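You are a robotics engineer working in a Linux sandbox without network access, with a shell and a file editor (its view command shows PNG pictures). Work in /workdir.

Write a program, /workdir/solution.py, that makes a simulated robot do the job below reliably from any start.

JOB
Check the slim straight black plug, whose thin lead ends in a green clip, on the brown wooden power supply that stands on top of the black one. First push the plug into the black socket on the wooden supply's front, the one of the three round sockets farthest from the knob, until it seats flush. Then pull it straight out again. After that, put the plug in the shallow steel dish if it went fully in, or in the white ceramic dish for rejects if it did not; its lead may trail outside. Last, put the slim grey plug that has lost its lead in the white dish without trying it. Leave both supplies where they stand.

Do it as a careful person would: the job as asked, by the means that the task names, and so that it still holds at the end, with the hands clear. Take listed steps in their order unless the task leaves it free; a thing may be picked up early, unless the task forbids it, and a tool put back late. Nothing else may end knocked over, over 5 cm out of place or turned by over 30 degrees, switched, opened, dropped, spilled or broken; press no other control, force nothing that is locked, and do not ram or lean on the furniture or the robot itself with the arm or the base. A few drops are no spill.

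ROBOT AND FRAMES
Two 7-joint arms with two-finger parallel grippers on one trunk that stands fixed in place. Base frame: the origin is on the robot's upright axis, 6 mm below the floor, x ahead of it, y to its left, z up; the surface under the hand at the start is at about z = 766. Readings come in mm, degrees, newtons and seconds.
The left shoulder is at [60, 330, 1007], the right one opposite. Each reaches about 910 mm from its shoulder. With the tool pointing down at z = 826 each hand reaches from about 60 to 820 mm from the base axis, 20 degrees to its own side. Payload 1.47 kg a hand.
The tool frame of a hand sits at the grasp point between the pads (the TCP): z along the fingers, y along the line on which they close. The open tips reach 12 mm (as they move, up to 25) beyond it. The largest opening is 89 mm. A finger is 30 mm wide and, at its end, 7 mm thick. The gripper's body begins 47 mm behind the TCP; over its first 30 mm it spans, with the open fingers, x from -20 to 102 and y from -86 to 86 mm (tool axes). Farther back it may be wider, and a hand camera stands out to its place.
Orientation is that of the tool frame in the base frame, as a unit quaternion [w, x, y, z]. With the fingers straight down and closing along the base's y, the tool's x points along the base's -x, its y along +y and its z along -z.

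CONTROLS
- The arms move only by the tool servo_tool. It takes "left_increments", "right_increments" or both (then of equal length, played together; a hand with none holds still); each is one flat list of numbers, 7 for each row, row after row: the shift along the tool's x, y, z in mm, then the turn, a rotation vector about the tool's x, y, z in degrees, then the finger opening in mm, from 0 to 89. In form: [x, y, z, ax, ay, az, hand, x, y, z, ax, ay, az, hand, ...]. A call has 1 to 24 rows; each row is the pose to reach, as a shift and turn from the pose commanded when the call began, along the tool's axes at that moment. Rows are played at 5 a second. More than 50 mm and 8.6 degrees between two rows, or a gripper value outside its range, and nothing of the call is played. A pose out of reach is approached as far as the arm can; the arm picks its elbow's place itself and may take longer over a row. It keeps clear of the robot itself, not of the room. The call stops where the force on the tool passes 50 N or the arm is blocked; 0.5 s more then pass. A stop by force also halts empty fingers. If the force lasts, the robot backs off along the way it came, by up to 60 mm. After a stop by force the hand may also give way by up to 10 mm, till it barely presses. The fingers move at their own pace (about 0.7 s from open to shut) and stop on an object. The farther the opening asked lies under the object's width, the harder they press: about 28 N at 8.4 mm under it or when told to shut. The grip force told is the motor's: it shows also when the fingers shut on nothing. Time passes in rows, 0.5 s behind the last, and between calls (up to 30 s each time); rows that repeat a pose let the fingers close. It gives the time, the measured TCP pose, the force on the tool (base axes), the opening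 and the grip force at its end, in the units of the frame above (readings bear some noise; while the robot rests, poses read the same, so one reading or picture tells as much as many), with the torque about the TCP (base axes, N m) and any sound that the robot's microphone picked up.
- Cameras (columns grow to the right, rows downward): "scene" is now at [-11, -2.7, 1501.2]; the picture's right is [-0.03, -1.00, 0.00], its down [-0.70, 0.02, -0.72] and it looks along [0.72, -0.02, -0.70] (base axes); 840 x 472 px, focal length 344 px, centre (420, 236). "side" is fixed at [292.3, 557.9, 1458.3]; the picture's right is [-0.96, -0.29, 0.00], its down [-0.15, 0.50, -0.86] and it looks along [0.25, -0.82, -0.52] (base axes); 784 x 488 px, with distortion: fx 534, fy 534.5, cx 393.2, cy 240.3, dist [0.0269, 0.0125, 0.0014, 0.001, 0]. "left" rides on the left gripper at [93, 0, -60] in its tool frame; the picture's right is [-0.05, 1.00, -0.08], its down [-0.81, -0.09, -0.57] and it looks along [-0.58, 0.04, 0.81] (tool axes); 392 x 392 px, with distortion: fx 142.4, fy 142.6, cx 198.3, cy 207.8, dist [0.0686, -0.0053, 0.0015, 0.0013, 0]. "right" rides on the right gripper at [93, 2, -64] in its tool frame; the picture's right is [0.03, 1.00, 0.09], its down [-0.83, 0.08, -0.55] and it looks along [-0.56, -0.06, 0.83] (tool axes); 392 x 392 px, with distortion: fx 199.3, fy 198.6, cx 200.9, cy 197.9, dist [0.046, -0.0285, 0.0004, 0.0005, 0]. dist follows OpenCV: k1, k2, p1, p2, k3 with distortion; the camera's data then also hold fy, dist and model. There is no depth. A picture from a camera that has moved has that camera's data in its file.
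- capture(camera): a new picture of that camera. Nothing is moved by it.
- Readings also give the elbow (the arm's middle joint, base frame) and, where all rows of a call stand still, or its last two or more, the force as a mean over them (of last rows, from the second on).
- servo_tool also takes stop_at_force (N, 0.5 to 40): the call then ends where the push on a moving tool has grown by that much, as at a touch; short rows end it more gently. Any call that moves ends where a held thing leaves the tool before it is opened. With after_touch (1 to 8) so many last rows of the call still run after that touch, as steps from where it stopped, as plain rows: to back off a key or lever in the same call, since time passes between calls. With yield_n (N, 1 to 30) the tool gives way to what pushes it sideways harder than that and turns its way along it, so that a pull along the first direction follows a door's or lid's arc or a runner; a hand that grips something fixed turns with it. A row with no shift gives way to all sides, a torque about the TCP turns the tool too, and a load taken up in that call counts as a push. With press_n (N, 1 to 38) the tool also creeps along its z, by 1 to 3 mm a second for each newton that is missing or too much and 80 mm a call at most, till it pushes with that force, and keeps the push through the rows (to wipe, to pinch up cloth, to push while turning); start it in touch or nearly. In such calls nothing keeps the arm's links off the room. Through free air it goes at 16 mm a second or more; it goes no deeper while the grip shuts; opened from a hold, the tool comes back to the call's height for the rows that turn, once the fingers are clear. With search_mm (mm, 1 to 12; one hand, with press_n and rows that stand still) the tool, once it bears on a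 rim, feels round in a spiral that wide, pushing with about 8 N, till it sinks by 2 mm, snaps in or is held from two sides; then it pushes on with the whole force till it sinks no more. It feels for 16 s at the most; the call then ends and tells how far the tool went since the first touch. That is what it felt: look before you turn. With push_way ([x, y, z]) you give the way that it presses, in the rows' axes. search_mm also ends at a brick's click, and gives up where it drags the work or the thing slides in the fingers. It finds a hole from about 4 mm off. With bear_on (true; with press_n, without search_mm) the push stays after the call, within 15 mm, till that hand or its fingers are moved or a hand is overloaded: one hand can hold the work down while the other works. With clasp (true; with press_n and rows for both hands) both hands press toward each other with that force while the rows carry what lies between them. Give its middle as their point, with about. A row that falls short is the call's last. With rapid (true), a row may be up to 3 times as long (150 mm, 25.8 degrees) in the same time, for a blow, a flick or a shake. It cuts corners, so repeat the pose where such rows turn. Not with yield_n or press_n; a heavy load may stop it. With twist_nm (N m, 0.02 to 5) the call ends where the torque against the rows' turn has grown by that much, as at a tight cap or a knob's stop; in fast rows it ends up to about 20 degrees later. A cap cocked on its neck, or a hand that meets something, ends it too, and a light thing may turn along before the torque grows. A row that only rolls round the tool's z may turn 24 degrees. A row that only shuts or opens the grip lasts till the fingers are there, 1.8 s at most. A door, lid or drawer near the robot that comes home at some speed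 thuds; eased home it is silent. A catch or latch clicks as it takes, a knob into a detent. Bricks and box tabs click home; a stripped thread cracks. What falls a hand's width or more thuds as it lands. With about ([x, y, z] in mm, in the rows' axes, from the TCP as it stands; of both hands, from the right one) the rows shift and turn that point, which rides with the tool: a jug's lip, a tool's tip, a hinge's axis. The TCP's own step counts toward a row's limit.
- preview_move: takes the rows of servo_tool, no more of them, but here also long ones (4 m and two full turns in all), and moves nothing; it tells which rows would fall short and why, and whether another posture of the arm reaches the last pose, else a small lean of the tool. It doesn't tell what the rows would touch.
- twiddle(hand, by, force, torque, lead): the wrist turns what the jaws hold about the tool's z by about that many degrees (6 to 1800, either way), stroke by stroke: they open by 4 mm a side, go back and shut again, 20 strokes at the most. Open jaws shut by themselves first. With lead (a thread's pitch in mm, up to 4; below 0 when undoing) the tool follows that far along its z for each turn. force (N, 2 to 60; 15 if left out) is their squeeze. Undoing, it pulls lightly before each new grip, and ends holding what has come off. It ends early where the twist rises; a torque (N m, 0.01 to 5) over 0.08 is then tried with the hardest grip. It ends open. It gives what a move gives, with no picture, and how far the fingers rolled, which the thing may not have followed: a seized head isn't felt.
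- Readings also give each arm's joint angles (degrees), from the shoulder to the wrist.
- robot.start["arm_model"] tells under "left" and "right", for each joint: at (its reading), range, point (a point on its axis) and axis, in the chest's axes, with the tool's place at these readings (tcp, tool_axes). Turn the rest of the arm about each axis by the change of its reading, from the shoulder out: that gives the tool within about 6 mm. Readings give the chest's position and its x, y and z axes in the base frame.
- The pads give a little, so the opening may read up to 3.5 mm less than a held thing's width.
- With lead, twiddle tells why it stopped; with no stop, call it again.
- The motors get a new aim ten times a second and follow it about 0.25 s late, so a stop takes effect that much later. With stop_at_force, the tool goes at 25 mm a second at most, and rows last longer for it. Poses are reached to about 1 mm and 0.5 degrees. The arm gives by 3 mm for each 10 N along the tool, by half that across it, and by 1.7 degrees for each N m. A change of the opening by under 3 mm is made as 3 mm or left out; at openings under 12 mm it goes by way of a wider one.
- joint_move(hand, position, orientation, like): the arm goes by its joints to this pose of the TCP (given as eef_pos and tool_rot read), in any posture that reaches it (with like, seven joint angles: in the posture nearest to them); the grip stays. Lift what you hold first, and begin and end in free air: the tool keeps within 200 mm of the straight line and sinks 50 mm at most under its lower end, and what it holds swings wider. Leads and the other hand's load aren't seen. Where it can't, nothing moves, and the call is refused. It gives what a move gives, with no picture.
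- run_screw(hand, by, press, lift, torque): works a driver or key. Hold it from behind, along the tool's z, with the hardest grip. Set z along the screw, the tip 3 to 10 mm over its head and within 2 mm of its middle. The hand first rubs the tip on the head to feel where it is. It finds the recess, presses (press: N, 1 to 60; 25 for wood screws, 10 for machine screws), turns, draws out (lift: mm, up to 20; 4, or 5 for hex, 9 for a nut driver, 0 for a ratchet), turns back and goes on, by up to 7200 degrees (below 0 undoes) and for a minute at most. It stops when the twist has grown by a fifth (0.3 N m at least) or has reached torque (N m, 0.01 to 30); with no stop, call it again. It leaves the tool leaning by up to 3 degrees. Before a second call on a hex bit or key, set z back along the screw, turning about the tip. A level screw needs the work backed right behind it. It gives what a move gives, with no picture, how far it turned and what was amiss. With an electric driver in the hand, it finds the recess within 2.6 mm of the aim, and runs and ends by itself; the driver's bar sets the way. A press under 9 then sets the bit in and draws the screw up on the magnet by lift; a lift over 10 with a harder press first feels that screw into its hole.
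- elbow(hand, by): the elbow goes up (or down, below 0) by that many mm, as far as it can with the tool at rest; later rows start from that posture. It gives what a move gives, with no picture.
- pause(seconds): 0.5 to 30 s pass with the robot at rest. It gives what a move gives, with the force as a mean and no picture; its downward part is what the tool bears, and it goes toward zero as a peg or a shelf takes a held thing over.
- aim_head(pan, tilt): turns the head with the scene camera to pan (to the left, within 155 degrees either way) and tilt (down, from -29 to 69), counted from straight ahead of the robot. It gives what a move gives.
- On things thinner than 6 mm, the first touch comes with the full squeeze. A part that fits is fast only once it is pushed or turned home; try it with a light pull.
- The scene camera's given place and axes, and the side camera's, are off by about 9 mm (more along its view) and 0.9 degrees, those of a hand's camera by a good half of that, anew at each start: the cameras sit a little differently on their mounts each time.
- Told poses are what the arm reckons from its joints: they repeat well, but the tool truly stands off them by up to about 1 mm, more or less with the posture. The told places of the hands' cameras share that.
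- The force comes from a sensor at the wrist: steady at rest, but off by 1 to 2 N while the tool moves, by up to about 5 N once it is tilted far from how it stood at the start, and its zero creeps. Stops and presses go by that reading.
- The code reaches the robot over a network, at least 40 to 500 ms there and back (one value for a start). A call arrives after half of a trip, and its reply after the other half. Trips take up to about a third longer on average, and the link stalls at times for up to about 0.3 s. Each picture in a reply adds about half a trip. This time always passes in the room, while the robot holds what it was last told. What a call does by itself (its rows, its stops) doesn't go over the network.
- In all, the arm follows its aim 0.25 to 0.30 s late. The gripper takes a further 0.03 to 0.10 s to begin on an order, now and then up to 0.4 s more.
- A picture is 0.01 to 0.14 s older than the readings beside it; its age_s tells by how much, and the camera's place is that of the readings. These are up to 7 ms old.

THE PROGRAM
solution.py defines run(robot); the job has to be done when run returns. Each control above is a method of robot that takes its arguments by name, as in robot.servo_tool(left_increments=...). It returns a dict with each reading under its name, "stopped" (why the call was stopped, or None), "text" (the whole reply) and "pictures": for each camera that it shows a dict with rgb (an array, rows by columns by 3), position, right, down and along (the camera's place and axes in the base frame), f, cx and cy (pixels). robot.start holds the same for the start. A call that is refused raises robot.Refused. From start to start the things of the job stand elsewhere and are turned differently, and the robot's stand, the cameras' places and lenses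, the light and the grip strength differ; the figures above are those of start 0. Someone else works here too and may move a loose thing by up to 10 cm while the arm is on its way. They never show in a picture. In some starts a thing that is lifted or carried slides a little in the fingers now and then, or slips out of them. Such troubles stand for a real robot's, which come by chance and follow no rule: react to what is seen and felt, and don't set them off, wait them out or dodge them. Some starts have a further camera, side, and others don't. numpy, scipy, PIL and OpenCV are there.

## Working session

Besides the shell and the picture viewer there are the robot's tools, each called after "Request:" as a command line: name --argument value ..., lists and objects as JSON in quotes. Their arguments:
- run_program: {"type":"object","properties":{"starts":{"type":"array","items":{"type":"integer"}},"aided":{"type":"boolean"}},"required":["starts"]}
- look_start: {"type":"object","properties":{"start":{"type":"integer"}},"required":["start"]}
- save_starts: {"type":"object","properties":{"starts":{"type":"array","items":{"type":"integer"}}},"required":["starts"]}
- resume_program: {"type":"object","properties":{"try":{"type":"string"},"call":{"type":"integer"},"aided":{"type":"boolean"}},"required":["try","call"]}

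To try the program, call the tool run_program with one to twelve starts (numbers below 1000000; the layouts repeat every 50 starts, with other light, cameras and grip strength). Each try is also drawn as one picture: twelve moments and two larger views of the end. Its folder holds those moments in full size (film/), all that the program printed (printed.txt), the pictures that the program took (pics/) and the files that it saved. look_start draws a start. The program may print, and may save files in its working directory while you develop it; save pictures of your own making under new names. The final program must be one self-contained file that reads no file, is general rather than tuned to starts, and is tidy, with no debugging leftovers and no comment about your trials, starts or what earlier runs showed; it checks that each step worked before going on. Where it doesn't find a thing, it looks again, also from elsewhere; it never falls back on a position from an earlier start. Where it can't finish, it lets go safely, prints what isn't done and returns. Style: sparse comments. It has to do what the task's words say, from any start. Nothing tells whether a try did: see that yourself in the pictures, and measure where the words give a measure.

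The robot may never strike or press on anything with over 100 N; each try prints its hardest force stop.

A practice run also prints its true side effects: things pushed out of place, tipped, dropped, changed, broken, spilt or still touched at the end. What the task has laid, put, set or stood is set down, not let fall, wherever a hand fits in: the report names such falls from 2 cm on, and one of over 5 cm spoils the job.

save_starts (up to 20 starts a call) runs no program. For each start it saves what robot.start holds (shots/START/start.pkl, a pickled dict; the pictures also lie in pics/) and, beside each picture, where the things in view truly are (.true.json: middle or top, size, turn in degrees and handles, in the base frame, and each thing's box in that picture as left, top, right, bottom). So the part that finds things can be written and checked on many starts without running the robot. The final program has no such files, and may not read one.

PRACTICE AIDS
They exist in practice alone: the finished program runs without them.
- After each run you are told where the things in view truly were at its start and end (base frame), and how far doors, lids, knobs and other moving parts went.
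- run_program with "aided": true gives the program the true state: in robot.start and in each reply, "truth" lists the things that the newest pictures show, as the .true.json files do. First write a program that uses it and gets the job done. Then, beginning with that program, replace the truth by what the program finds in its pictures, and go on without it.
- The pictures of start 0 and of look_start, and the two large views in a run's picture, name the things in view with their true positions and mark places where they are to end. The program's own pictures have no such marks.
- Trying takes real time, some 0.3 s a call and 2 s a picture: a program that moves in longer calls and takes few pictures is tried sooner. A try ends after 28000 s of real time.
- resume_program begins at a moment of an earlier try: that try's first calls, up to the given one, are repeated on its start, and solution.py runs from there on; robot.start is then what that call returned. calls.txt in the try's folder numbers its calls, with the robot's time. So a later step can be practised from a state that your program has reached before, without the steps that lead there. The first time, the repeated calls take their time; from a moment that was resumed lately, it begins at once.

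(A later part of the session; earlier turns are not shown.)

```bash
cd /workdir && cat dev/motion.py | sed -n 1,520p
```

```text
def tool_axes(heading, lean):
    """The tool pointing down, leaning towards heading, with its camera on the upper side."""
    return turn(Z, heading) @ turn(Y, -lean) @ np.diag([1, -1, -1])


def nearest_turn(degrees, period=360):
    return (degrees + period / 2) % period - period / 2


def facing(point):
    """A heading of the right hand over this point at which its arm stays clear of the trunk."""
    return np.clip(90 + (380 - point[0]) / 5, 90, 120)


def middle(thing, pose):
    return pose[:3] - thing.length / 2 * ahead(pose[3]) if isinstance(thing, Plug) else pose


def grasp_pose(plug, pose, heading, lean):
    """Where the hand pinches a lying plug, with its fingertips on the ground."""
    axes = tool_axes(heading, lean)
    front, rear = CORNERS @ axes.T
    way = ahead(heading)
    if lean == GRIP_LEAN:
        place = pose[:3] - (front @ way + BARE_LENGTH) * way
    else:
        place = middle(plug, pose) - (rear @ way + (10 if lean else 15)) * way
    return place - (rear[2] + plug.radius) * Z, axes


class Setback(Exception):
    """A step did not work and may be tried again."""


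class Slipped(Setback):
    """The held plug left the fingers."""


class Hand:
    def __init__(self, robot, readings, seen, side):
        self.robot, self.readings, self.seen, self.side = robot, readings, seen, side
        self.opening = 89
        self.load = None
        self.mount, self.idle = np.zeros(3), np.zeros(3)
        self.sounds = ''

    def read(self, name):
        return np.array(self.readings[f'{self.side}_{name}'], float)

    @property
    def place(self):
        return self.read('eef_pos')

    @property
    def axes(self):
        return Rotation.from_quat(np.roll(self.read('tool_rot'), -1)).as_matrix()

    @property
    def force(self):
        return self.read('wrist_force') - self.idle

    @property
    def gap(self):
        return float(self.read('finger_gap'))

    def tare(self):
        self.idle = self.read('wrist_force')

    def view(self):
        self.readings.update(self.robot.capture(camera=self.side))
        return View(self.readings['pictures'][self.side], self.axes @ self.mount)

    def rows(self, place, axes, step, degrees):
        way = np.r_[(place - self.place) @ self.axes,
                    Rotation.from_matrix(self.axes.T @ axes).as_rotvec(degrees=True)]
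        count = int(max(np.linalg.norm(way[:3]) / step, np.linalg.norm(way[3:]) / degrees)) + 1
        return [[*way * (row + 1) / count, self.opening] for row in range(count)]

    def send(self, control, rows, **options):
        return control(**{f'{self.side}_increments': np.ravel(rows[:24]).tolist()}, **options)

    def can_reach(self, place, axes):
        return 'fall short' not in self.send(self.robot.preview_move, self.rows(place, axes, 60, 10))['text']

    def move(self, place=None, axes=None, opening=None, step=45, still=0, **options):
        """Go in a straight line; tells whether the move was stopped."""
        place = self.place if place is None else place
        axes = self.axes if axes is None else axes
        self.opening = self.opening if opening is None else opening
        for _ in range(4):
            rows = self.rows(place, axes, step, 8)
            reply = self.send(self.robot.servo_tool, rows + rows[-1:] * still, **options)
            self.readings.update(reply)
            self.sounds += ' '.join(line for line in reply['text'].splitlines() if 'heard' in line)
            if self.load and self.gap < 3.5:
                lost = self.load.plug
                self.release()
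                raise Slipped(f'the {lost.name} left the fingers')
            if reply['stopped'] or len(rows) <= 24:
                break
        return bool(reply['stopped'])

    def shift(self, way, **options):
        return self.move(self.place + way, **options)

    def go(self, place, axes, opening=None, within=3):
        """Move through free air and make sure that the pose was reached."""
        for _ in range(3):
            stopped = self.move(place, axes, opening)
            off = np.linalg.norm(self.place - place) + 30 * np.linalg.norm(self.axes - axes)
            if off < within or stopped:
                break
        if off > max(within, 6):
            raise Setback(f'the {self.side} hand did not reach {np.round(place)}')

    def touch(self, way, step=0.8, force=3):
        return self.shift(way, step=step, stop_at_force=force)

    def press(self, way, force, still, **options):
        self.move(still=still, press_n=force, push_way=(way @ self.axes).tolist(), **options)

    def lower(self, place, axes):
        """Feel the way down to a pose on the ground; tells how far above it the hand met something."""
        if not self.move(place + 8 * Z, axes, step=3, stop_at_force=4):
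            self.move(place + 7 * Z, axes)
        if not self.touch((place[2] - self.place[2] - 10) * Z):
            raise Setback('the hand found no ground')
        return self.place[2] - place[2]

    def grip(self, load):
        self.move(opening=0, still=3)
        trace('grip', self.gap, self.read('gripper_force'))
        if not 5 < self.gap < 10:
            self.release()
            raise Setback(f'the fingers missed the {load.plug.name}')
        self.load = load

    def release(self):
        if self.load:
            self.seen[self.load.plug] = self.place + self.axes @ self.load.middle
        self.load = None
        self.move(opening=15, still=2)


class Job:
    def __init__(self, robot):
        self.robot = robot
        self.readings = dict(robot.start)
        self.seen = {}
        self.left, self.right = (Hand(robot, self.readings, self.seen, side) for side in ('left', 'right'))
        self.table = ROUGH_TABLE
        self.supply = None
        self.lanes = itertools.cycle([340, 420, 260])
        self.areas, self.first_views = [], []
        self.first_seen, self.doubted = {}, {}
        self.taken = set()
        self.bumps = []
        self.tries = 0
        self.seated = False

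    # Getting about

    def on_table(self, point, height=0):
        return np.array([point[0], point[1], self.table + height])

    def rise(self, height=SAFE_HEIGHT):
        if self.right.place[2] < self.table + height - 5:
            self.right.move(self.on_table(self.right.place, height), step=25)

    def unwind(self):
        """Raise the right hand and bring its arm into the posture that reaches all of the work."""
        hand = self.right
        axes = tool_axes(80, 15)
        self.rise()
        hand.move(RIGHT_REST, axes)
        trace('rest', hand.read('joint angles'))
        if abs(hand.read('joint angles') - ELBOW_OUT).max() > 8:
            orientation = np.roll(Rotation.from_matrix(axes).as_quat(), 1).tolist()
            with contextlib.suppress(self.robot.Refused):
                self.readings.update(self.robot.joint_move(hand='right', position=RIGHT_REST.tolist(),
                                                           orientation=orientation, like=ELBOW_OUT))
            trace('unwound', hand.read('joint angles'))

    # Looking

    def spot_supply(self):
        places = grid(np.arange(500, 950, 8), np.arange(-450, 350, 8), [ROUGH_TABLE + SOCKET_HEIGHT])
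        for pan, tilt, yaws in ((-3, 46, 15), (-25, 38, 45), (20, 38, 45)):
            self.robot.aim_head(pan=pan, tilt=tilt)
            view = View(self.robot.capture(camera='scene')['pictures']['scene'])
            pose, score = find_stack(view, places, span(yaws, 15), False)
            trace('scene stack', pose, score)
            if score > 0.7:
                return pose
        raise Setback('the wooden supply was not found')

    def find_supply(self):
        hand = self.right
        self.left.move(LEFT_REST, tool_axes(180, 0))
        hand.move(np.array([330, -380, 1200]), tool_axes(90, 0))
        pose = self.spot_supply()

        def look_from(offset, lean, opening):
            hand.move(pose[:3] + turn(Z, pose[3]) @ offset, tool_axes(pose[3], lean), opening, still=2)
            return hand.view()

        hand.mount = np.zeros(3)
        places = pose[:3] + grid(span(85, 5), span(40, 5), span(25, 5))
        pose, score = find_stack(look_from([-210, -40, 50], 75, 89), places, [pose[3]], True)
        trace('hand stack', pose, score)
        if score < 0.6:
            raise Setback('the hand camera does not show the wooden supply')
        shots = [(look_from(offset, 65, opening), (hand.place, hand.axes), hand.gap)
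                 for offset, opening in (([-150, -30, 0], 89), ([-105, -30, -35], 50))]
        hand.mount, score = find_mount(shots)
        trace('mount', hand.mount, score)
        views = [view for view, *_ in shots]
        for view in views:
            view.eye += hand.axes @ hand.mount
        pose[:3] += hand.axes @ hand.mount
        pose, _ = fit_front(views[:1], pose, True)
        pose, score = fit_front(views + [look_from([-100, 30, -35], 65, 20)], pose, True)
        trace('front', pose, score)
        hand.shift(-80 * ahead(pose[3]) + 50 * Z)
        if score < FRONT_SCORE:
            raise Setback('the sockets were not found')
        self.supply, self.table = pose, pose[2] - SOCKET_HEIGHT
        self.unwind()

    def look_down(self, point, height, back, lean=33):
        """A picture from above with the point ahead of the fingers, taken clear of the supplies."""
        place, heading = self.on_table(point, height), facing(point)
        if point[0] > self.supply[0] - 130:
            place[0], heading = min(point[0], self.supply[0] - 110 + back), 0
        self.rise()
        self.right.move(place - back * ahead(heading), tool_axes(heading, lean))
        return self.right.view()

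    def sightings(self, view, thing, centre, reach, headings=ALL_ROUND, count=1, ground=None):
        """Likely poses of a thing near centre with their scores, the best first."""
        if isinstance(thing, Plug):
            centre = self.on_table(centre, thing.radius)
            return find_plugs(view, ground or view.ground(centre), thing, centre, reach, headings, count)
        places = self.on_table(centre) + grid(span(reach, 3), span(reach, 3), [0]).reshape(-1, 3)
        if thing is WHITE:
            # The steel dish's bright floor looks much like the white dish.
            apart = np.linalg.norm(places - self.seen[STEEL], axis=1)
            places = places[apart >= min(STEEL.radius, apart.max())]
        return find_dishes(view, thing, places, headings, count)

    def sweep(self):
        """Pictures of the table from above, without the fingers."""
        views = []
        for centre, _, look in self.areas:
            views.append(self.look_down(centre, *look))
            views[-1].cut_below(self.right.place + self.right.axes @ CORNERS[0] * 1.15)
        return views

    def survey(self):
        front, lane = self.supply[0], next(self.lanes)
        self.areas = [([front - lane, y], 220, (190, 130)) for y in LANE_STOPS]
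        self.areas += [(self.supply[:2] - [90, 0], 130, (190, 130))]
        # Looking back from the far side shows what lies under the dishes' rims.
        self.areas += [([front - 200, y], 240, (170, -80, 0)) for y in (-150, 30)]
        self.first_views = self.sweep()
        for thing in (STEEL, WHITE, GREY, BLACK):
            if thing not in self.first_seen:
                self.first_seen[thing] = middle(thing, self.locate(thing))

    def is_other_plug(self, plug, pose):
        other = self.seen.get(GREY if plug is BLACK else BLACK)
        return other is not None and np.linalg.norm((middle(plug, pose) - other)[:2]) < 20

    def dish_beside(self, place):
        return next((dish for dish in (STEEL, WHITE)
                     if dish.floor_radius + 4 < np.linalg.norm(place - self.seen[dish]) < dish.radius + 25), None)

    def may_deceive(self, view, thing, pose):
        """Whether a seeming plug is the other one, or lies on the cloth among things that look alike."""
        if isinstance(thing, Dish):
            return False
        place = middle(thing, pose)
        return self.is_other_plug(thing, pose) or cloth_share(view.ground(place).sample(place[None]))[0] > 0.5

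    def guesses(self, thing):
        """Where a thing may lie; with its pose where a plug has turned up since the first pictures."""
        views = self.first_views
        if thing in self.first_seen:
            yield self.seen[thing], None
            views = self.sweep()
            if isinstance(thing, Plug):
                for pose, score in ranked(found for view, before, area in zip(views, self.first_views, self.areas)
                                          for found in self.sightings(view, thing, *area[:2], count=4, ground=before)):
                    trace('change', thing.name, pose, score)
                    if score > 0.62 and not self.is_other_plug(thing, pose):
                        yield middle(thing, pose), pose
        tried = []
        for pose, score in ranked(found for view, area in zip(views[:len(LANE_STOPS)], self.areas)
                                  for found in self.sightings(view, thing, *area[:2], count=4)
                                  if not self.may_deceive(view, thing, found[0])):
            place = middle(thing, pose)
            if len(tried) < 6 and all(np.linalg.norm(place - other) > 30 for other in tried):
                trace('spot', thing.name, pose, score)
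                tried.append(place)
                yield place, None

    def locate(self, thing):
        """Look for a thing where it was last seen, then all over the table."""
        for guess, change in self.guesses(thing):
            if change is not None and self.dish_beside(guess):
                return change
            view = self.look_down(guess, 110, 80)
            if change is None:
                found = [(pose, score) for pose, score in self.sightings(view, thing, guess, 45, count=2)
                         if score > thing.score and not self.may_deceive(view, thing, pose)]
            else:
                found = [(pose, score) for pose, score in self.sightings(view, thing, guess, 6, change[3:])
                         if score > 0.3]
            trace('locate', thing.name, *(found[0] if found else ['not at', guess]))
            if found:
                self.seen[thing] = middle(thing, found[0][0])
                for dish in {STEEL, WHITE} - {thing}:
                    place, score = self.sightings(view, dish, guess, 150)[0]
                    if score > 0.9:
                        self.seen[dish] = place
                return found[0][0]
        raise Setback(f'the {thing.name} was not found')

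    def confirm(self, thing, pose, headings):
        """The thing's pose from close by; where the hand's shadow hides it, two like sightings from above will do."""
        close, score = self.sightings(self.right.view(), thing, middle(thing, pose), 6, headings)[0]
        trace('close', thing.name, close - pose, score)
        if score > 0.5 and abs(close - pose).max() < 7:
            return close
        if abs(self.doubted.pop(thing, 0) - pose).max() < 4:
            return pose
        self.doubted[thing] = pose
        raise Setback(f'the {thing.name} is no longer seen where it was')

    def lies_in(self, plug, dish):
        centre = self.on_table(self.locate(dish), DISH_FLOOR + plug.radius)
        area = grid(span(dish.radius, 1), span(dish.radius, 1), [0])[:, :, 0]
        inside = np.linalg.norm(area, axis=-1) < dish.floor_radius - 5
        colours = self.look_down(centre, 85, 65).sample(centre + area)
        floor = blur(shades(colours * 200 / np.median(colours[inside] + 1)), 2)[inside] @ plug.tint
        trace('in dish', plug.name, dish.name, floor.max() - np.median(floor))
        return floor.max() - np.median(floor) > 1

    # Picking up and setting down

    def clashes(self, plug, place, axes):
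        """How many points of the hand would lie inside known things at this pose."""
        points = place + HAND_POINTS @ axes.T
        rounds = [(self.seen[dish], dish.radius + 2, dish.height + 2) for dish in (STEEL, WHITE)]
        rounds += [(self.seen[GREY if plug is BLACK else BLACK], 22, 10)] + [(bump, 30, 10) for bump in self.bumps]
        count = sum(np.sum((np.linalg.norm(points[:, :2] - centre[:2], axis=1) < radius)
                           & (points[:, 2] < self.table + height)) for centre, radius, height in rounds)
        local = (points - self.supply[:3]) @ supply_axes(self.supply)
        return count + TOO_CLOSE * np.sum(((local > [-28, -190, -200]) & (local < [200, 35, CASE_TOP + 10])).all(1))

    def lower_beside(self, plug, pose, place, axes):
        height = self.right.lower(place, axes)
        trace('touch', self.right.place - place)
        if height > 7:
            self.bumps.append(middle(plug, pose))
            raise Setback(f'something is in the way beside the {plug.name}')
        return height

    def pick(self, plug, pose, heading, lean):
        hand = self.right
        place, axes = grasp_pose(plug, pose, heading, lean)
        hand.go(place + 45 * Z, axes, 22)
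        hand.move(place + 22 * Z, axes, step=4, stop_at_force=4)
        close = self.confirm(plug, pose, [pose[3]])
        place, axes = grasp_pose(plug, close, heading + close[3] - pose[3], lean)
        hand.opening = 19
        height = self.lower_beside(plug, close, place, axes)
        points = np.array([close[:3], middle(plug, close)]) + height * Z - hand.place
        hand.grip(Load(plug, *points @ hand.axes * [1, 0, 1], lean))
        self.taken.add(plug)
        peek('gripped')
        self.rise()

    def blocked_side(self, plug, pose):
        """The heading from a plug to what it lies against; either side in turn where that was only felt."""
        place = middle(plug, pose)
        dish = self.dish_beside(place)
        if dish:
            x, y, _ = self.seen[dish] - place
            return np.degrees(np.arctan2(y, x))
        bumps = sum(np.linalg.norm(bump - place) < 15 for bump in self.bumps)
        return pose[3] + 90 * (-1) ** bumps if bumps else None

    def draw_out(self, plug, pose, inward):
        """Pinch a plug that lies against something from the free side, and draw it clear."""
        hand = self.right
        place = self.on_table(middle(plug, pose) - 25 * ahead(inward), CORNERS[0, 2])
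        axes = tool_axes(45 + nearest_turn(inward - 45, 180), 0)
        hand.go(place + 45 * Z, axes, plug.length + 13)
        self.lower_beside(plug, pose, place, axes)
        hand.shift(2.5 * Z)
        hand.touch(17 * ahead(inward), 2, 5)
        hand.move(opening=0, still=3)
        trace('pinch', hand.place - place, hand.gap, hand.force)
        hand.shift(1.5 * Z - 35 * ahead(inward), step=5)
        hand.move(opening=plug.length + 13, still=2)
        self.seen[plug] = middle(plug, pose) - 35 * ahead(inward)

    def pick_from_above(self, plug, pose, best_heading):
        """Take a plug only to carry it; tells the heading of the hand."""
        off = nearest_turn(pose[3] - best_heading, 180)
        offs = [off] if abs(off) < 60 else [off, off - np.sign(off) * 180]
        grasps = [(best_heading + off, lean) for off in offs for lean in (0, 20, 40)]
        counts = {grasp: self.clashes(plug, *grasp_pose(plug, pose, *grasp)) for grasp in grasps}
        trace('grasps', counts)
        inward = self.blocked_side(plug, pose)
        if inward is not None and min(counts.values()):
            self.draw_out(plug, pose, inward)
            raise Setback(f'the {plug.name} had to be drawn clear')
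        for grasp in sorted(grasps, key=counts.get):
            if counts[grasp] < TOO_CLOSE and self.right.can_reach(*grasp_pose(plug, pose, *grasp)):
                self.pick(plug, pose, *grasp)
                return grasp[0]
        raise Setback(f'the hand cannot get at the {plug.name}')

    def set_down(self, spot, heading, dish=None):
        hand = self.right
        plug, tip, centre, lean = hand.load
        axes = tool_axes(heading, min(lean, dish.lean) if dish else lean)
        lowest = min((axes @ tip)[2] - 2, (axes @ CORNERS[1])[2])
        place = self.on_table(spot - axes @ centre, (DISH_FLOOR if dish else 0) - lowest)
        hand.go(place + 55 * Z, axes)
        if dish:
            hand.move(place + (dish.height + 6) * Z, axes, step=4, stop_at_force=4)
            self.confirm(dish, spot, heading + span(100, 10))
        peek('over')
        if hand.lower(place, axes) > 25:
            raise Setback(f'something is in the way under the {plug.name}')
        trace('set down', hand.place - place)
        hand.shift(1.5 * Z)
        hand.release()
        self.rise()

    def lay_down(self, heading=90):
        """Lay the held plug on the table where the leaning hand has room to take it from behind."""
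        plug = self.right.load.plug

        def cost(spot):
            tips = [spot + plug.length / 2 * ahead(heading) + side * X for side in (-12, 12)]
            count = sum(self.clashes(plug, *grasp_pose(plug, tip, heading, GRIP_LEAN)) for tip in tips)
            return count, np.linalg.norm(spot - self.first_seen[plug])

        spots = self.first_seen[plug] + grid(np.arange(-60, 31, 15), span(60, 15), [0]).reshape(-1, 3)
        self.rise()
        self.set_down(min(spots, key=cost), heading)

    def take_black(self):
        """Get the black plug into the fingers so that its pin stands out ahead of them."""
        hand = self.right
        if hand.load:
            self.lay_down()
        for _ in range(4):
            self.unwind()
            pose = self.locate(BLACK)
            grasp = grasp_pose(BLACK, pose, pose[3], GRIP_LEAN)
            trace('clashes', self.clashes(BLACK, *grasp))
            if abs(nearest_turn(pose[3] - 55)) < 75 and not self.clashes(BLACK, *grasp) and hand.can_reach(*grasp):
                self.pick(BLACK, pose, pose[3], GRIP_LEAN)
                return
            spin = np.clip(nearest_turn(80 - pose[3]), -90, 90)
            self.lay_down(self.pick_from_above(BLACK, pose, 45 - spin / 2) + spin)
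        raise Setback('there is no room to take the black plug from behind')

    # Trying the plug

    def top_spot(self):
        """Where the left hand presses on the supply, with its distance and heading from the shoulder."""
        spot = self.supply[:3] + supply_axes(self.supply) @ [28, -6, CASE_TOP]
        x, y = spot[:2] - LEFT_SHOULDER
        return spot, np.hypot(x, y), np.degrees(np.arctan2(y, x))

    def bear_down(self):
        """Make sure that the left hand presses; its arm pushes outward as it does, so the push leans back."""
        hand = self.left
        _, reach, heading = self.top_spot()
        down = turn(Z, heading) @ turn(Y, np.interp(reach, [750, 930], [12, 5])) @ -Z
        for moment in (19500, 17000, 15000):
            force = min(moment / reach, 26)
            if hand.force[2] < 0.7 * force:
                hand.press(down, force, 11, bear_on=True)
                trace('left press', force, hand.force)
            if hand.force[2] > 0.7 * force:
                return
        raise Setback('the supply is not held down')

    @contextlib.contextmanager
    def supply_held(self):
        """Hold the wooden supply down with the left hand, as it slides under a light push."""
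        hand = self.left
        spot, _, heading = self.top_spot()
        axes = tool_axes(heading - 12, 72) @ turn(Z, -30)
        place = spot - axes @ CORNERS[1]
        halfway = np.array([430, 220, 1130]), tool_axes(-100, 30)
        hand.move(*halfway, 0)
        try:
            hand.go(place + 25 * Z - 120 * axes[:, 2], axes)
            hand.go(place + 14 * Z, axes, within=14)
            hand.tare()
            if not hand.touch(-24 * Z, 1.2, 4):
                raise Setback('the left hand did not meet the top of the supply')
            self.bear_down()
            yield
        finally:
            hand.shift(50 * Z, step=6)
            hand.move(place + 30 * Z - 120 * axes[:, 2], axes)
            hand.move(*halfway)
            hand.move(LEFT_REST, tool_axes(180, 0))
```

```bash
cd /workdir && cat dev/motion.py | sed -n 520,720p
```

```text
    @property
    def way_in(self):
        return ahead(self.supply[3])

    @property
    def pin(self):
        """Where the held plug's tip is, counted from the socket: inward, to the left and up."""
        hand = self.right
        return (hand.place + hand.axes @ hand.load.tip - self.supply[:3]) @ turn(Z, self.supply[3])

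    def aim_pin(self, spot, within=3):
        frame = turn(Z, self.supply[3])
        axes = frame @ turn(X, PLUG_ROLL) @ tool_axes(0, GRIP_LEAN)
        self.right.go(self.supply[:3] + frame @ spot - axes @ self.right.load.tip, axes, within=within)

    def poke(self, depth, force):
        """Feel straight ahead, at most to this depth; tells the depth reached."""
        self.right.touch((depth - self.pin[0]) * self.way_in, 0.6, force)
        trace('poke', [0, 8 * (depth == 9), self.pokes], self.pin, self.right.force)
        return self.pin[0]

    def enter_socket(self):
        """Poke at the likeliest spots until the pin goes in; dragging it would turn the plug in the fingers."""
        self.aim_pin([-7, 8, 0])
        self.pokes = 0
        panel = max(self.poke(9, 2.5), self.poke(9, 2.5))
        # A panel that seems deeper than this means that the plug has shifted in the fingers.
        deepest = min(panel + 2, 3.3)
        spots = grid([0], span(7, 0.25), span(7, 0.25)).reshape(-1, 3)
        odds = (1 + np.sum((spots @ turn(X, PLUG_ROLL) / [1, 1.8, 2.8]) ** 2, axis=1)) ** -2
        for _ in range(30):
            if panel > deepest:
                break
            self.pokes += 1
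            spot = spots[odds.argmax()]
            self.right.shift(-3.5 * self.way_in)
            self.aim_pin(spot + (panel - 3.5) * X, 0.8)
            for force in (2.5, 6, 6):
                if not 0.35 < abs(self.poke(panel + 13, force) - panel) < 6.5:
                    break
            if self.pin[0] > panel + 6.5:
                return True
            panel = self.pin[0]
            for tried, width in ((self.pin, 1.3), (spot, 0.5)):
                odds *= 1 - 0.97 * np.exp(-(np.linalg.norm((spots - tried)[:, 1:], axis=1) / width) ** 4)
        return False

    def feed(self, distance):
        """Step along the socket's axis, giving way to sideways forces; tells the push on the socket."""
        hand, way = self.right, self.way_in
        sideways = np.cross(np.cross(way, hand.force), way)
        hand.shift(distance * way + 0.25 * sideways * (np.linalg.norm(sideways) > 1), still=1)
        trace('feed', distance, self.pin, hand.force, self.left.force, hand.gap)
        return -hand.force @ way

    def push_home(self):
        """Push until the plug snaps in, goes no farther or takes the supply along; then ease off."""
        self.bear_down()
        deepest = np.inf
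        for _ in range(24):
            push = self.feed(1.4)
            if push > MOST_PUSH or 'snap' in self.right.sounds or self.pin[0] > deepest:
                break
            if push > 6:
                deepest = min(deepest, self.pin[0] + 3.2)
        peek('pushed')
        for _ in range(16):
            if self.feed(-2) < 5:
                break

    def regrip(self, load, place):
        """Take the plug in the socket anew, deeper in the fingers and close to the panel."""
        hand = self.right
        deeper = 7 * Z @ tool_axes(0, GRIP_LEAN)
        hand.release()
        self.bear_down()
        hand.go(place - hand.axes @ deeper - 4 * self.way_in, hand.axes)
        hand.touch(18 * self.way_in)
        trace('panel touch', (hand.place - place) @ self.way_in)
        hand.shift(-1.5 * self.way_in)
        hand.grip(load._replace(tip=load.tip + deeper, middle=load.middle + deeper))
        peek('gripped')

    def pull_out(self, load, place):
        hand = self.right
        for _ in range(4):
            with contextlib.suppress(Setback):
                if 'snap' in hand.sounds or not hand.load:
                    self.regrip(load, place)
                for _ in range(30):
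                    self.feed(-2.5 if self.pin[0] > 2 else -7)
                    if self.pin[0] < -12:
                        return
            if 'pop' in hand.sounds:
                break
        raise Setback('the black plug did not come out with the hand')

    def plug_and_unplug(self):
        hand = self.right
        views = []
        for depth in (-70, -24):
            self.aim_pin(depth * X)
            views.append(hand.view())
        peek('carried')
        pose, score = fit_front(views, self.supply, False)
        trace('refit', pose, score)
        if score < FRONT_SCORE:
            raise Setback('the sockets are no longer where they were')
        self.supply = pose
        hand.tare()
        if self.enter_socket():
            load, place, hand.sounds = hand.load, hand.place, ''
            try:
                with contextlib.suppress(Slipped):
                    self.push_home()
                self.pull_out(load, place)
            finally:
                self.seated = 'snap' in hand.sounds or 'pop' in hand.sounds
        self.tries += 1

    def try_black(self):
        hand = self.right
        while not self.seated and self.tries < MOST_TRIES:
            self.take_black()
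            self.rise(170)
            self.aim_pin(-160 * X)
            clear = hand.place
            with self.supply_held():
                try:
                    self.plug_and_unplug()
                finally:
                    hand.move(clear, step=12)
            hand.move(clear + 20 * Z, tool_axes(45, 10))
            trace('turned down', hand.read('joint angles'))
            trace('SEATED' if self.seated else 'NOT SEATED')
        if self.seated and not hand.load and 'pop' not in hand.sounds:
            raise Setback('the black plug is still in the socket')
        print('The black plug went fully in.' if self.seated else 'The black plug did not go fully in.')

    # Sorting

    def sort(self, plug):
        dish = STEEL if plug is BLACK and self.seated else WHITE
        if not self.right.load:
            self.unwind()
            if plug in self.taken and self.lies_in(plug, dish):
                return
            pose = self.locate(plug)
            self.pick_from_above(plug, pose, facing(pose) - 30)
        spot = self.locate(dish)
        self.set_down(spot, facing(spot), dish)
        if not self.lies_in(plug, dish):
            raise Setback(f'the {plug.name} is not in the {dish.name}')

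    def check_dishes(self):
        self.sort(BLACK)
        self.sort(GREY)

    def withdraw(self):
        if self.right.load:
            self.lay_down()
        self.rise(220)

    def persist(self, step):
        """Run a step, again after each setback; tells whether it was done in the end."""
        for attempt in range(10):
            try:
                if attempt:
                    self.unwind()
                step()
                return True
            except (Setback, self.robot.Refused) as trouble:
                print('Setback:', trouble)
                trace('SETBACK', trouble)
        return False


def run(robot):
    job = Job(robot)
    steps = [('find the socket', job.find_supply),
             ('find the plugs and the dishes', job.survey),
             ('push the black plug in and pull it out', job.try_black),
             ('put the black plug in its dish', lambda: job.sort(BLACK)),
             ('put the grey plug in the white dish', lambda: job.sort(GREY)),
             ('see that both plugs are still in their dishes', job.check_dishes)]
    while steps and job.persist(steps[0][1]):
        steps.pop(0)
    if not job.persist(job.withdraw):
        steps.append(('let go and move clear', None))
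    print('Not done: ' + '; '.join(name for name, _ in steps) + '.' if steps else 'Done.')
```

```bash
cd /workdir && cat dev/vision.py
```

```text
"""Try the black plug in the wooden supply's black socket, then sort both plugs into the dishes.

Lengths are in mm, angles in degrees and forces in N.
"""
import contextlib
import copy
import itertools
from collections import namedtuple

import cv2
import numpy as np
from scipy.optimize import minimize
from scipy.spatial.transform import Rotation

X, Y, Z = np.eye(3)

# Shapes. The supply's frame has its origin at the black socket, x into the case and y to the left.
BROWN, DARK, PALE, PINK = (140, 100, 85), (70, 70, 76), (190, 190, 195), (235, 185, 175)
WOOD, CLOTH = (90, 82, 78), (205, 205, 185)
METAL, RUBBER, SHEEN, SLATE = (205, 205, 210), (70, 70, 79), (105, 105, 116), (170, 172, 210)
FRONT = (-106.4, 24, -10.8, 53.5)
SOCKET_HEIGHT, CASE_TOP, CASE_ROLL = 156, 55, 2.7
Part = namedtuple('Part', 'y z half_y half_z is_round height colour')
FRONT_PARTS = (
    Part(0, 0, 4.3, 4.3, True, 2.8, DARK),
    Part(-25.9, 0, 5, 5, True, 2.8, (185, 80, 80)),
    Part(-58.8, 0, 5, 5, True, 2.8, (105, 108, 140)),
    Part(-15.4, 30.3, 22.8, 12.4, False, 2, DARK),
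    Part(-57.1, 23.5, 7.6, 3.5, False, 1, (95, 95, 98)),
    Part(-80.5, 37.4, 8.2, 9.9, False, 2, (170, 170, 170)),
    Part(-83.5, 9, 7.5, 7.5, True, 13, DARK),
)
FRONT_MARKS = (
    Part(0, 0, 3, 3, True, 2.8, (140, 140, 140)),
    Part(0, 0, 2, 2, True, 2.8, DARK),
    Part(-25.9, 0, 3, 3, True, 2.8, (170, 150, 150)),
    Part(-25.9, 0, 2, 2, True, 2.8, DARK),
    Part(-58.8, 0, 3, 3, True, 2.8, (150, 150, 155)),
    Part(-58.8, 0, 2, 2, True, 2.8, DARK),
    Part(-57.1, 24.2, 6, 1.3, False, 1, PALE),
)
# A plug's sections run back from its tip: (from, to, radius, colour). A sighting counts from the given score on.
# Its tint weighs the three shades, so that the plug stands out by more than 1 from a dish.
Plug = namedtuple('Plug', 'name length radius score tint sections')
BLACK = Plug('black plug', 42, 4.4, 0.74, (-1 / 64, 0, 0),
             ((0, 14.5, 2, METAL), (14.5, 33, 4.2, RUBBER), (33, 42, 3, RUBBER), (42, 60, 1, RUBBER),
              (14.5, 39, 1.6, SHEEN)))
GREY = Plug('grey plug', 33, 4.2, 0.79, (0, 1 / 18, 0),
            ((0, 13.5, 2, METAL), (13.5, 28, 4.4, SLATE), (28, 33.5, 3.3, SLATE)))
Dish = namedtuple('Dish', 'name radius height floor_radius lean score')
STEEL = Dish('steel dish', 49.5, 19, 37, 48, 0.8)
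WHITE = Dish('white dish', 37.5, 35, 25, 25, 0.76)
DISH_FLOOR = 2.5
# How much of a change that runs right across a plug is put down to shadow.
SHADOW_SHARE = 0.8

# The hand, in its tool frame: the front and rear corner of the shut fingertips, and its outline.
CORNERS = np.array([[15, 0, 25], [-15, 0, 25]])
HAND_POINTS = np.array([(x, side * y, z) for xs, y, z in (
    ((-15, 0, 15), 16, 25), ((-15, 15), 16, 10), ((-15, 15), 20, -5), ((-15, 15), 32, -25),
    ((-20, 40), 60, -47), ((102,), 25, -47), ((-62,), 20, -80)) for x in xs for side in (-1, 0, 1)])
# What a hand holds: its tip and middle in the tool frame, and the lean at which it was taken.
Load = namedtuple('Load', 'plug tip middle lean')

ROUGH_TABLE, SAFE_HEIGHT = 762, 100
LEFT_SHOULDER = np.array([60, 330])
LEFT_REST, RIGHT_REST = np.array([300, 330, 1200]), np.array([410, -200, 1000])
ELBOW_OUT = [-85, 65, 122, 135, -44, 78, -23]
GRIP_LEAN, PLUG_ROLL, BARE_LENGTH = 55, 48, 15
FRONT_SCORE, MOST_PUSH, MOST_TRIES, TOO_CLOSE = 0.42, 26.5, 5, 100
ALL_ROUND, LANE_STOPS = range(0, 360, 10), (150, -20, -190, -360)


def turn(axis, degrees):
    return Rotation.from_rotvec(np.multiply(axis, degrees), degrees=True).as_matrix()


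def ahead(heading):
    return turn(Z, heading) @ X


def grid(*ranges):
    return np.stack(np.meshgrid(*ranges, indexing='ij'), -1).astype(float)


def span(half, step):
    return np.arange(-(half // step), half // step + 1) * step


def ranked(found):
    return sorted(found, key=lambda item: -item[1])


def blur(image, sigma):
    return cv2.GaussianBlur(np.float32(image), (0, 0), sigma)


def shades(colours):
    """Brightness, blueness and greenness; blueness shows a dark plug on dark wood even in shadow."""
    red, green, blue = np.moveaxis(250 * np.log(colours + 20), -1, 0)
    return np.stack([colours.mean(-1), blue - red, green - (blue + red) / 2], -1)


def cloth_share(colours):
    return np.clip((colours.mean(-1) - 120) / 40, 0, 1)


def likeness(seen, model):
    """Normalised correlation of colour lists, damped where the picture is featureless."""
    seen = seen - seen.mean(-2, keepdims=True)
    model = model - model.mean(0)
    spread = (seen ** 2).mean((-1, -2)) + 16
    return (seen * model).mean((-1, -2)) / np.sqrt(spread * (model ** 2).mean())


def climb(score, start, steps):
    """The nearest maximum of score and its value; entries whose step is 0 stay fixed."""
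    basis = np.diag(np.array(steps, float))[np.flatnonzero(steps)]
    simplex = np.vstack([np.zeros(len(basis)), np.eye(len(basis))])
    best = minimize(lambda v: -score(start + v @ basis), simplex[0], method='Nelder-Mead',
                    options=dict(initial_simplex=simplex, xatol=0.02, fatol=1e-5, maxfev=600))
    return start + best.x @ basis, -best.fun


class View:
    """A picture that can be sampled at points of the base frame."""

    def __init__(self, picture, shift=0):
        self.image = np.float32(255 * (picture['rgb'] / 255) ** 0.6)
        self.eye = np.array(picture['position'], float) + shift
        self.axes = np.column_stack([picture[key] for key in ('right', 'down', 'along')])
        self.focal = picture['f'], picture.get('fy', picture['f'])
        self.centre = picture['cx'], picture['cy']
        self.dist = picture.get('dist', [0] * 5)

    def sample(self, points, outside=WOOD):
        local = (points - self.eye) @ self.axes
        depth = np.maximum(local[..., 2], 1)
        x, y = local[..., 0] / depth, local[..., 1] / depth
        k1, k2, p1, p2, k3 = self.dist
        r = np.minimum(x * x + y * y, 2.5)
        gain = 1 + r * (k1 + r * (k2 + r * k3)) + 2 * np.clip(p1 * y + p2 * x, -0.1, 0.1)
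        u = self.focal[0] * (x * gain + p2 * r) + self.centre[0]
        v = self.focal[1] * (y * gain + p1 * r) + self.centre[1]
        maps = [np.float32(m).reshape(-1, m.shape[-1]) for m in (u, v)]
        return cv2.remap(self.image, *maps, cv2.INTER_LINEAR, borderValue=outside).reshape(points.shape)

    def pixel_size(self, point):
        return np.linalg.norm(point - self.eye) / self.focal[0]

    def cut_below(self, point):
        _, down, depth = (point - self.eye) @ self.axes
        self.image = self.image[:int(self.centre[1] + self.focal[1] * down / depth)]

    def ground(self, point):
        """This view without the small things in it."""
        view = copy.copy(self)
        view.image = np.float32(cv2.medianBlur(np.uint8(self.image), int(25 / self.pixel_size(point)) | 1))
        return view


def finger_outline(gap):
    """Points on the fingertips' outline in the tool frame, and the way outward at each."""
    tip = np.array([0, gap / 2, np.sqrt(55 ** 2 - (gap / 2 - 9) ** 2) - 31])
    edges = (((15.5, 2.5, 0), (15.5, 6.5, 0), (0.7, 0, 0.7)), ((15.5, 7, -1), (15.5, 7, -9), (0, 1, 0)),
             ((12, 0, -1), (-12, 0, -1), (0, -0.7, 0.7)), ((-15, 0, -4), (-15, 0, -22), (-0.7, -0.7, 0)))
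    points = np.vstack([np.linspace(a, b, 10) + tip for a, b, _ in edges])
    outward = np.repeat([way for _, _, way in edges], 10, axis=0)
    return np.vstack([points, points * [1, -1, 1]]), np.vstack([outward, outward * [1, -1, 1]])


def find_mount(shots):
    """How far the hand camera sits from its told place (tool axes), by the fingers it sees."""
    mount = np.zeros(3)
    for half, step, width in ((18, 1.5, 1.6), (2.5, 0.5, 0.8), (0.8, 0.1, 0.6)):
        tries = mount + grid(*[span(half, step)] * 3).reshape(-1, 1, 3)
        score = 0
        for view, (place, axes), gap in shots:
            points, outward = finger_outline(gap)
            outer, inner = (view.sample(place + (points + side * outward - tries) @ axes.T).mean(-1)
                            for side in (width, -width))
            score = score + np.tanh((outer - inner) * width / 100).mean(1) / len(shots)
        mount = tries[score.argmax(), 0]
    return mount, score.max()


def supply_axes(pose):
    return turn(Z, pose[3]) @ turn(X, CASE_ROLL)


def paint_front(points, eye):
    """Colours seen from eye at points of the supply's front plane, both in the supply's frame."""
    colours = np.full(points.shape, BROWN, np.float32)
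    slope = (eye - points) / -eye[0]
    layers = [(part, level) for part in FRONT_PARTS for level in np.linspace(0, part.height, 7)]
    for part, level in layers + [(mark, mark.height) for mark in FRONT_MARKS]:
        off = abs((points + level * slope)[..., 1:] - [part.y, part.z]) / [part.half_y, part.half_z]
        colours[(np.linalg.norm(off, axis=-1) if part.is_round else off.max(-1)) < 1] = part.colour
    return colours


def stack_model():
    """Coloured points on the wooden supply's front and top and on the black supply's front."""
    front = grid([0], np.arange(-103, 24, 5), np.arange(-5, 53, 7)).reshape(-1, 3)
    top = grid(np.arange(6, 172, 20), np.arange(-99, 20, 11.6), [CASE_TOP]).reshape(-1, 3)
    below = grid([-9], np.arange(-70, 10, 12), np.arange(-130, -12, 16)).reshape(-1, 3)
    colours = (paint_front(front, np.array([-500, -40, 350])),
               np.where(abs(top[:, 1:2] + 41) < 52, PINK, (125, 100, 108)),
               np.where((below[:, 1:2] > -54) & (below[:, 2:] < -24), (170, 170, 175), DARK))
    return np.vstack([front, top, below]), np.vstack(colours)


def find_stack(view, places, yaws, free_height):
    """Rough pose (x, y, z, yaw) of the wooden supply among the given ones, and its score."""
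    points, colours = stack_model()
    found = []
    places = places.reshape(-1, 1, 3)
    for yaw, some in itertools.product(yaws, np.array_split(places, 1 + len(places) // 1000)):
        scores = likeness(view.sample(some + points @ supply_axes([0, 0, 0, yaw]).T), colours)
        found.append((scores.max(), *some[scores.argmax(), 0], yaw))
    return climb(lambda pose: likeness(view.sample(pose[:3] + points @ supply_axes(pose).T), colours),
                 np.array(max(found)[1:]), (4, 4, 4 * free_height, 3))


def fit_front(views, pose, free_turn):
    """Exact pose of the wooden supply from the parts on its front, and its score."""
    step = 0.4
    points = grid([0], np.arange(*FRONT[:2], step), np.arange(*FRONT[2:], step))[0]
    sparse = points[::2, ::2]
    patches = [(abs(sparse[..., 1:] - [part.y, part.z]) < [part.half_y + 4, part.half_z + 4]).all(-1)
               for part in FRONT_PARTS[:-1]]
    used = np.any(patches, axis=0)
    sparse, patches = sparse[used], [patch[used] for patch in patches]

    def score(pose):
        seen = [view.sample(pose[:3] + sparse @ supply_axes(pose).T) for view in views]
        return np.mean([likeness(a[patch], b[patch]) for a, b in zip(seen, models) for patch in patches])

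    for sigma in (2, 0.7, 0.7):
        eyes = [(view.eye - pose[:3]) @ supply_axes(pose) for view in views]
        models = [blur(paint_front(points, eye), sigma / step)[::2, ::2][used] for eye in eyes]
        pose, quality = climb(score, pose, sigma * np.array([1, 1, 1, free_turn]))
    return pose, quality


def find_dishes(view, dish, places, headings, count):
    """The places among the given ones where the dish's rim shows best at these headings, with their scores."""
    outward = np.array([ahead(heading) for heading in headings])

    def whiteness(feet, radius, depth=0):
        """Two measures by which a dish beats the yellow cloth and the bluish floor."""
        rim = feet[..., None, :] + (dish.height - depth) * Z
        return view.sample(rim + radius * outward) @ np.float32([[-1, 0, 2], [-2, 2, 1]]).T

    def score(feet, width):
        outer = np.maximum(whiteness(feet, dish.radius + width), whiteness(feet, dish.radius + width + 5)) + 5
        inner = whiteness(feet, dish.radius - width), whiteness(feet, 0.7 * dish.floor_radius, 5)
        edge, bright = (np.tanh((inside - outer).max(-1).clip(0) / 20).mean(-1) for inside in inner)
        return np.minimum(edge, bright) + edge / 10

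    rough = np.concatenate([score(some, 4) for some in np.array_split(places, 1 + len(places) // 5000)])
    found = []
    for _ in range(count):
        peak = places[rough.argmax()]
        near = peak + grid(span(6, 0.5), span(6, 0.5), [0]).reshape(-1, 3)
        scores = (score(near, 4) + score(near, 1.5)) / 2
        found.append((near[scores.argmax()], scores.max()))
        rough[np.linalg.norm(places - peak, axis=1) < 2 * dish.radius] = -2
    return ranked(found)


def plug_model(plug, step, sigma):
    """Points round a plug whose tip is at the origin and points along x, and its contrast on wood and on cloth."""
    across = np.ravel(span(8, step)[:, None] + np.array([-1, 0, 1]) * step / 3)
    fine = grid(np.arange(-48, 14, step / 3), across, [0])[:, :, 0]
    models = []
    for ground in (WOOD, CLOTH):
        colours = np.full(fine.shape, ground, np.float32)
        for start, end, radius, colour in plug.sections:
            colours[(-fine[..., 0] >= start) & (-fine[..., 0] < end) & (abs(fine[..., 1]) < radius)] = colour
        # A camera blurs colour more than brightness.
        sharp, soft = (blur(colours, 3 * width / step)[1::3, 1::3] for width in (sigma, 2.2 * sigma))
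        models.append(shades(soft + (sharp - soft).mean(-1, keepdims=True)) - shades(np.float32(ground)))
    return fine[1::3, 1::3], models


def match_plug(colours, ground, models):
    """Correlation of the models with what stands out from the ground in each window, plain and normalised."""
    rows, cols = models[0].shape[:2]
    seen, cloth = np.nan_to_num(shades(colours) - shades(ground)), np.nan_to_num(cloth_share(ground))
    match = strength = 0
    for share, model in zip((1 - cloth, cloth), models):
        weights = (model - SHADOW_SHARE * model.mean(1, keepdims=True)) / (rows * cols)
        match += cv2.matchTemplate(seen * share[..., None], weights, cv2.TM_CCORR)
        strength += cv2.matchTemplate(share, (model * weights).sum(-1), cv2.TM_CCORR)
    match /= np.sqrt(strength)
    mean, square = (cv2.blur(a, (cols, 1), anchor=(0, 0)) for a in (seen, seen ** 2))
    spread = cv2.blur((square - SHADOW_SHARE * mean ** 2).sum(-1), (1, rows), anchor=(0, 0))
    return match, match / np.sqrt(spread[:match.shape[0], :match.shape[1]] + strength / 20)


def find_plugs(view, ground, plug, centre, reach, headings, count):
    """The likeliest poses (tip x, y, z and heading) of a plug lying level with centre, with their scores."""
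    def match(pose, points):
        points = pose[:3] + points @ turn(Z, pose[3]).T
        return match_plug(*(picture.sample(points, [np.nan] * 3) for picture in (view, ground)), models)

    sigma = 0.6 * view.pixel_size(centre)
    step = np.clip(1.3 * sigma, 1, 1.6)
    window, models = plug_model(plug, step, max(sigma, 0.9))
    area = grid(span(reach + 35, step), span(reach + 10, step), [0])[:, :, 0]
    peaks = []
    for heading in headings:
        scores = match([*centre, heading], area)[1]
        top = np.argwhere(scores >= cv2.dilate(scores, np.ones((15, 15))))
        for i, j in top[np.argsort(-scores[tuple(top.T)])[:count]]:
            peaks.append((np.r_[centre + turn(Z, heading) @ (area[i, j] - window[0, 0]), heading], scores[i, j]))
    window, models = plug_model(plug, 0.6, sigma)
    found = []
    for peak, _ in ranked(peaks):
        if len(found) < count and all(np.linalg.norm((pose - peak)[:3]) > 40 or ahead(pose[3] - peak[3])[0] < 0
                                      for pose, _ in found):
            pose = climb(lambda pose: np.clip(match(pose, window), 0, None).prod(), peak, (1, 1, 0, 4))[0]
            found.append((pose, match(pose, window)[1].item()))
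    return ranked(found)
```

```bash
cd /workdir && cat dev/wrap.py; cat dev/sm.sh; cat dev/rep.py; cat dev/x4.py; ls runs/042_start312; cat runs/042_start312/printed.txt | head -30
```

```text
# ---- development wrapper ----
import pickle, sys, traceback, time
np.set_printoptions(precision=2, suppress=True, linewidth=200, legacy='1.25')
_P = None
class _Proxy:
    def __init__(s, r):
        s.r = r; s.start = r.start; s.Refused = r.Refused; s.st = dict(r.start); s.T = {}; s.log = []; s.J = []; s.n = 0; s.out = open('trace.txt', 'w'); s.note(r.start)
    def note(s, o):
        s.st.update(o)
        t = o.get('truth')
        if t and o.get('pictures'):
            for x in (t['things'] if isinstance(t, dict) else t): s.T[x['name']] = dict(x, n=s.n)
    def pose(s, h):
        return np.array(s.st[h + '_eef_pos'], float), Rotation.from_quat(np.roll(s.st[h + '_tool_rot'], -1)).as_matrix()
    def __getattr__(s, name):
        def call(tag=None, **kw):
            o = getattr(s.r, name)(**kw); s.n += 1; s.note(o)
            ex = [l for l in o['text'].split('\n') if l and not l.startswith(('left', 'right', 'chest', 'head', 'clock'))]
            if name != 'capture': s.J.append((s.n, sys._getframe(2).f_code.co_name + '/' + sys._getframe(3).f_code.co_name, {h: (s.pose(h), s.st[h + '_joint angles'], s.st[h + '_elbow']) for h in ('left', 'right')}))
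            if name == 'capture':
                f = sys._getframe(1); names = []
                while f and len(names) < 3: names.append(f.f_code.co_name); f = f.f_back
                s.log.append(dict(tag=tag or '/'.join(names), n=s.n, cam=kw['camera'], pic=o['pictures'][kw['camera']], L=s.pose('left'), R=s.pose('right'), T=dict(s.T), gap=(s.st['left_finger_gap'], s.st['right_finger_gap'])))
            elif ex and 'as much as was asked' not in ex[0] and name != 'preview_move': trace('   >>', name, ' | '.join(ex)[:330])
            return {k: v for k, v in o.items() if k != 'truth'}
        return call
def trace(*a):
    print(f"[{_P.n} p{len(_P.log) - 1} t{_P.st['clock']:.0f}]", *[round(float(x), 2) if isinstance(x, (float, np.floating)) else x for x in a], file=_P.out, flush=True)
def peek(tag):
    if 'truth' not in _P.start: return
    _P.capture(tag=tag, camera='right'); p, R = _P.pose('right')
    t = min((_P.T[n] for n in ('straight black plug', 'straight grey plug') if n in _P.T), key=lambda t: np.linalg.norm(t['centre'] - p))
    w = _P.T['wooden power supply']
    trace('   TRUTH', tag, t['name'][9:14], t['centre'], t['yaw'], t['tilt'], 'in tool', (t['centre'] - p) @ R, 'fresh' if t['n'] == _P.n else 'OLD', 'supply', w['centre'], w['yaw'])
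_run = run
def run(robot):
    global _P
    _P = _Proxy(robot); t0 = time.process_time()
    try: _run(_P)
    except SystemError: pass
    except Exception: trace(traceback.format_exc()[-600:]); print(traceback.format_exc()[-200:])
    trace('end cpu', time.process_time() - t0)
    pickle.dump(_P.J, open('joints.pkl', 'wb'))
    pickle.dump(_P.log, open('log.pkl', 'wb'))
#!/bin/sh
# usage: sm.sh RUN PATTERN [width]
for d in $(ls -d /workdir/runs/$1_start* | sort -t t -k3 -n); do echo "== ${d##*start}: $(grep -E "$2" $d/trace.txt | sed -E 's/^\[([0-9]+) p[0-9-]+ t[0-9]+\] /\1 /' | tr -s ' ' | cut -c1-${3:-150} | tr '\n' ';')"; done
class F:
    def __init__(s,n): s.n=n; s.t=open(n).read()
    def __call__(s,a,b):
        assert s.t.count(a)==1,(s.t.count(a),a)
        s.t=s.t.replace(a,b); open(s.n,'w').write(s.t)
    def between(s,a,b,new):
        i=s.t.index(a); j=s.t.index(b,i); s.t=s.t[:i]+new+s.t[j:]; open(s.n,'w').write(s.t)
v=F('/workdir/dev/vision.py'); m=F('/workdir/dev/motion.py')


# fault injection: let the plug go at a chosen moment, by start layout
_move = Hand.move
_state = dict(done=False, n=0)
def _faulty(self, place=None, axes=None, *a, **k):
    names = [f.name for f in traceback.extract_stack()]
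    if self.load and not _state['done']:
        kind = _state.setdefault('kind', int(np.sum(self.robot.start['pictures']['right']['rgb'])) % 6)
        hit = (kind == 0 and 'aim_pin' in names or kind == 1 and 'plug_and_unplug' in names or kind == 2 and 'enter_socket' in names
               or kind == 3 and 'sort' in names and self.load.plug is BLACK or kind == 4 and 'locate' in names and self.load.plug is GREY
               or kind == 5 and 'set_down' in names and self.load.plug is GREY)
        if hit:
            _state['done'] = True
            trace('INJECT', kind)
            load, self.load = self.load, None
            if kind == 1: _move(self, place, axes)
            _move(self, opening=14, still=1); _move(self, opening=0, still=2)
            self.load = load; peek('dropped')
            return _move(self)
    return _move(self, place, axes, *a, **k)
Hand.move = _faulty
calls.txt
film
film.png
joints.pkl
log.pkl
pics
printed.txt
solution.py
trace.txt
Setback: the left hand did not reach [ 832.  -23. 1011.]
Setback: the left hand did not reach [ 832.  -23. 1011.]
Setback: the left hand did not reach [ 832.  -23. 1011.]
Setback: the left hand did not reach [ 832.  -23. 1011.]
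Setback: the left hand did not reach [ 832.  -23. 1011.]
Setback: the left hand did not reach [ 832.  -23. 1011.]
Setback: the left hand did not reach [ 832.  -23. 1011.]
Setback: the left hand did not reach [ 832.  -23. 1011.]
Setback: the left hand did not reach [ 832.  -23. 1011.]
Setback: the left hand did not reach [ 832.  -23. 1011.]
Not done: push the black plug in and pull it out; put the black plug in its dish; put the grey plug in the white dish; see that both plugs are still in their dishes.
```

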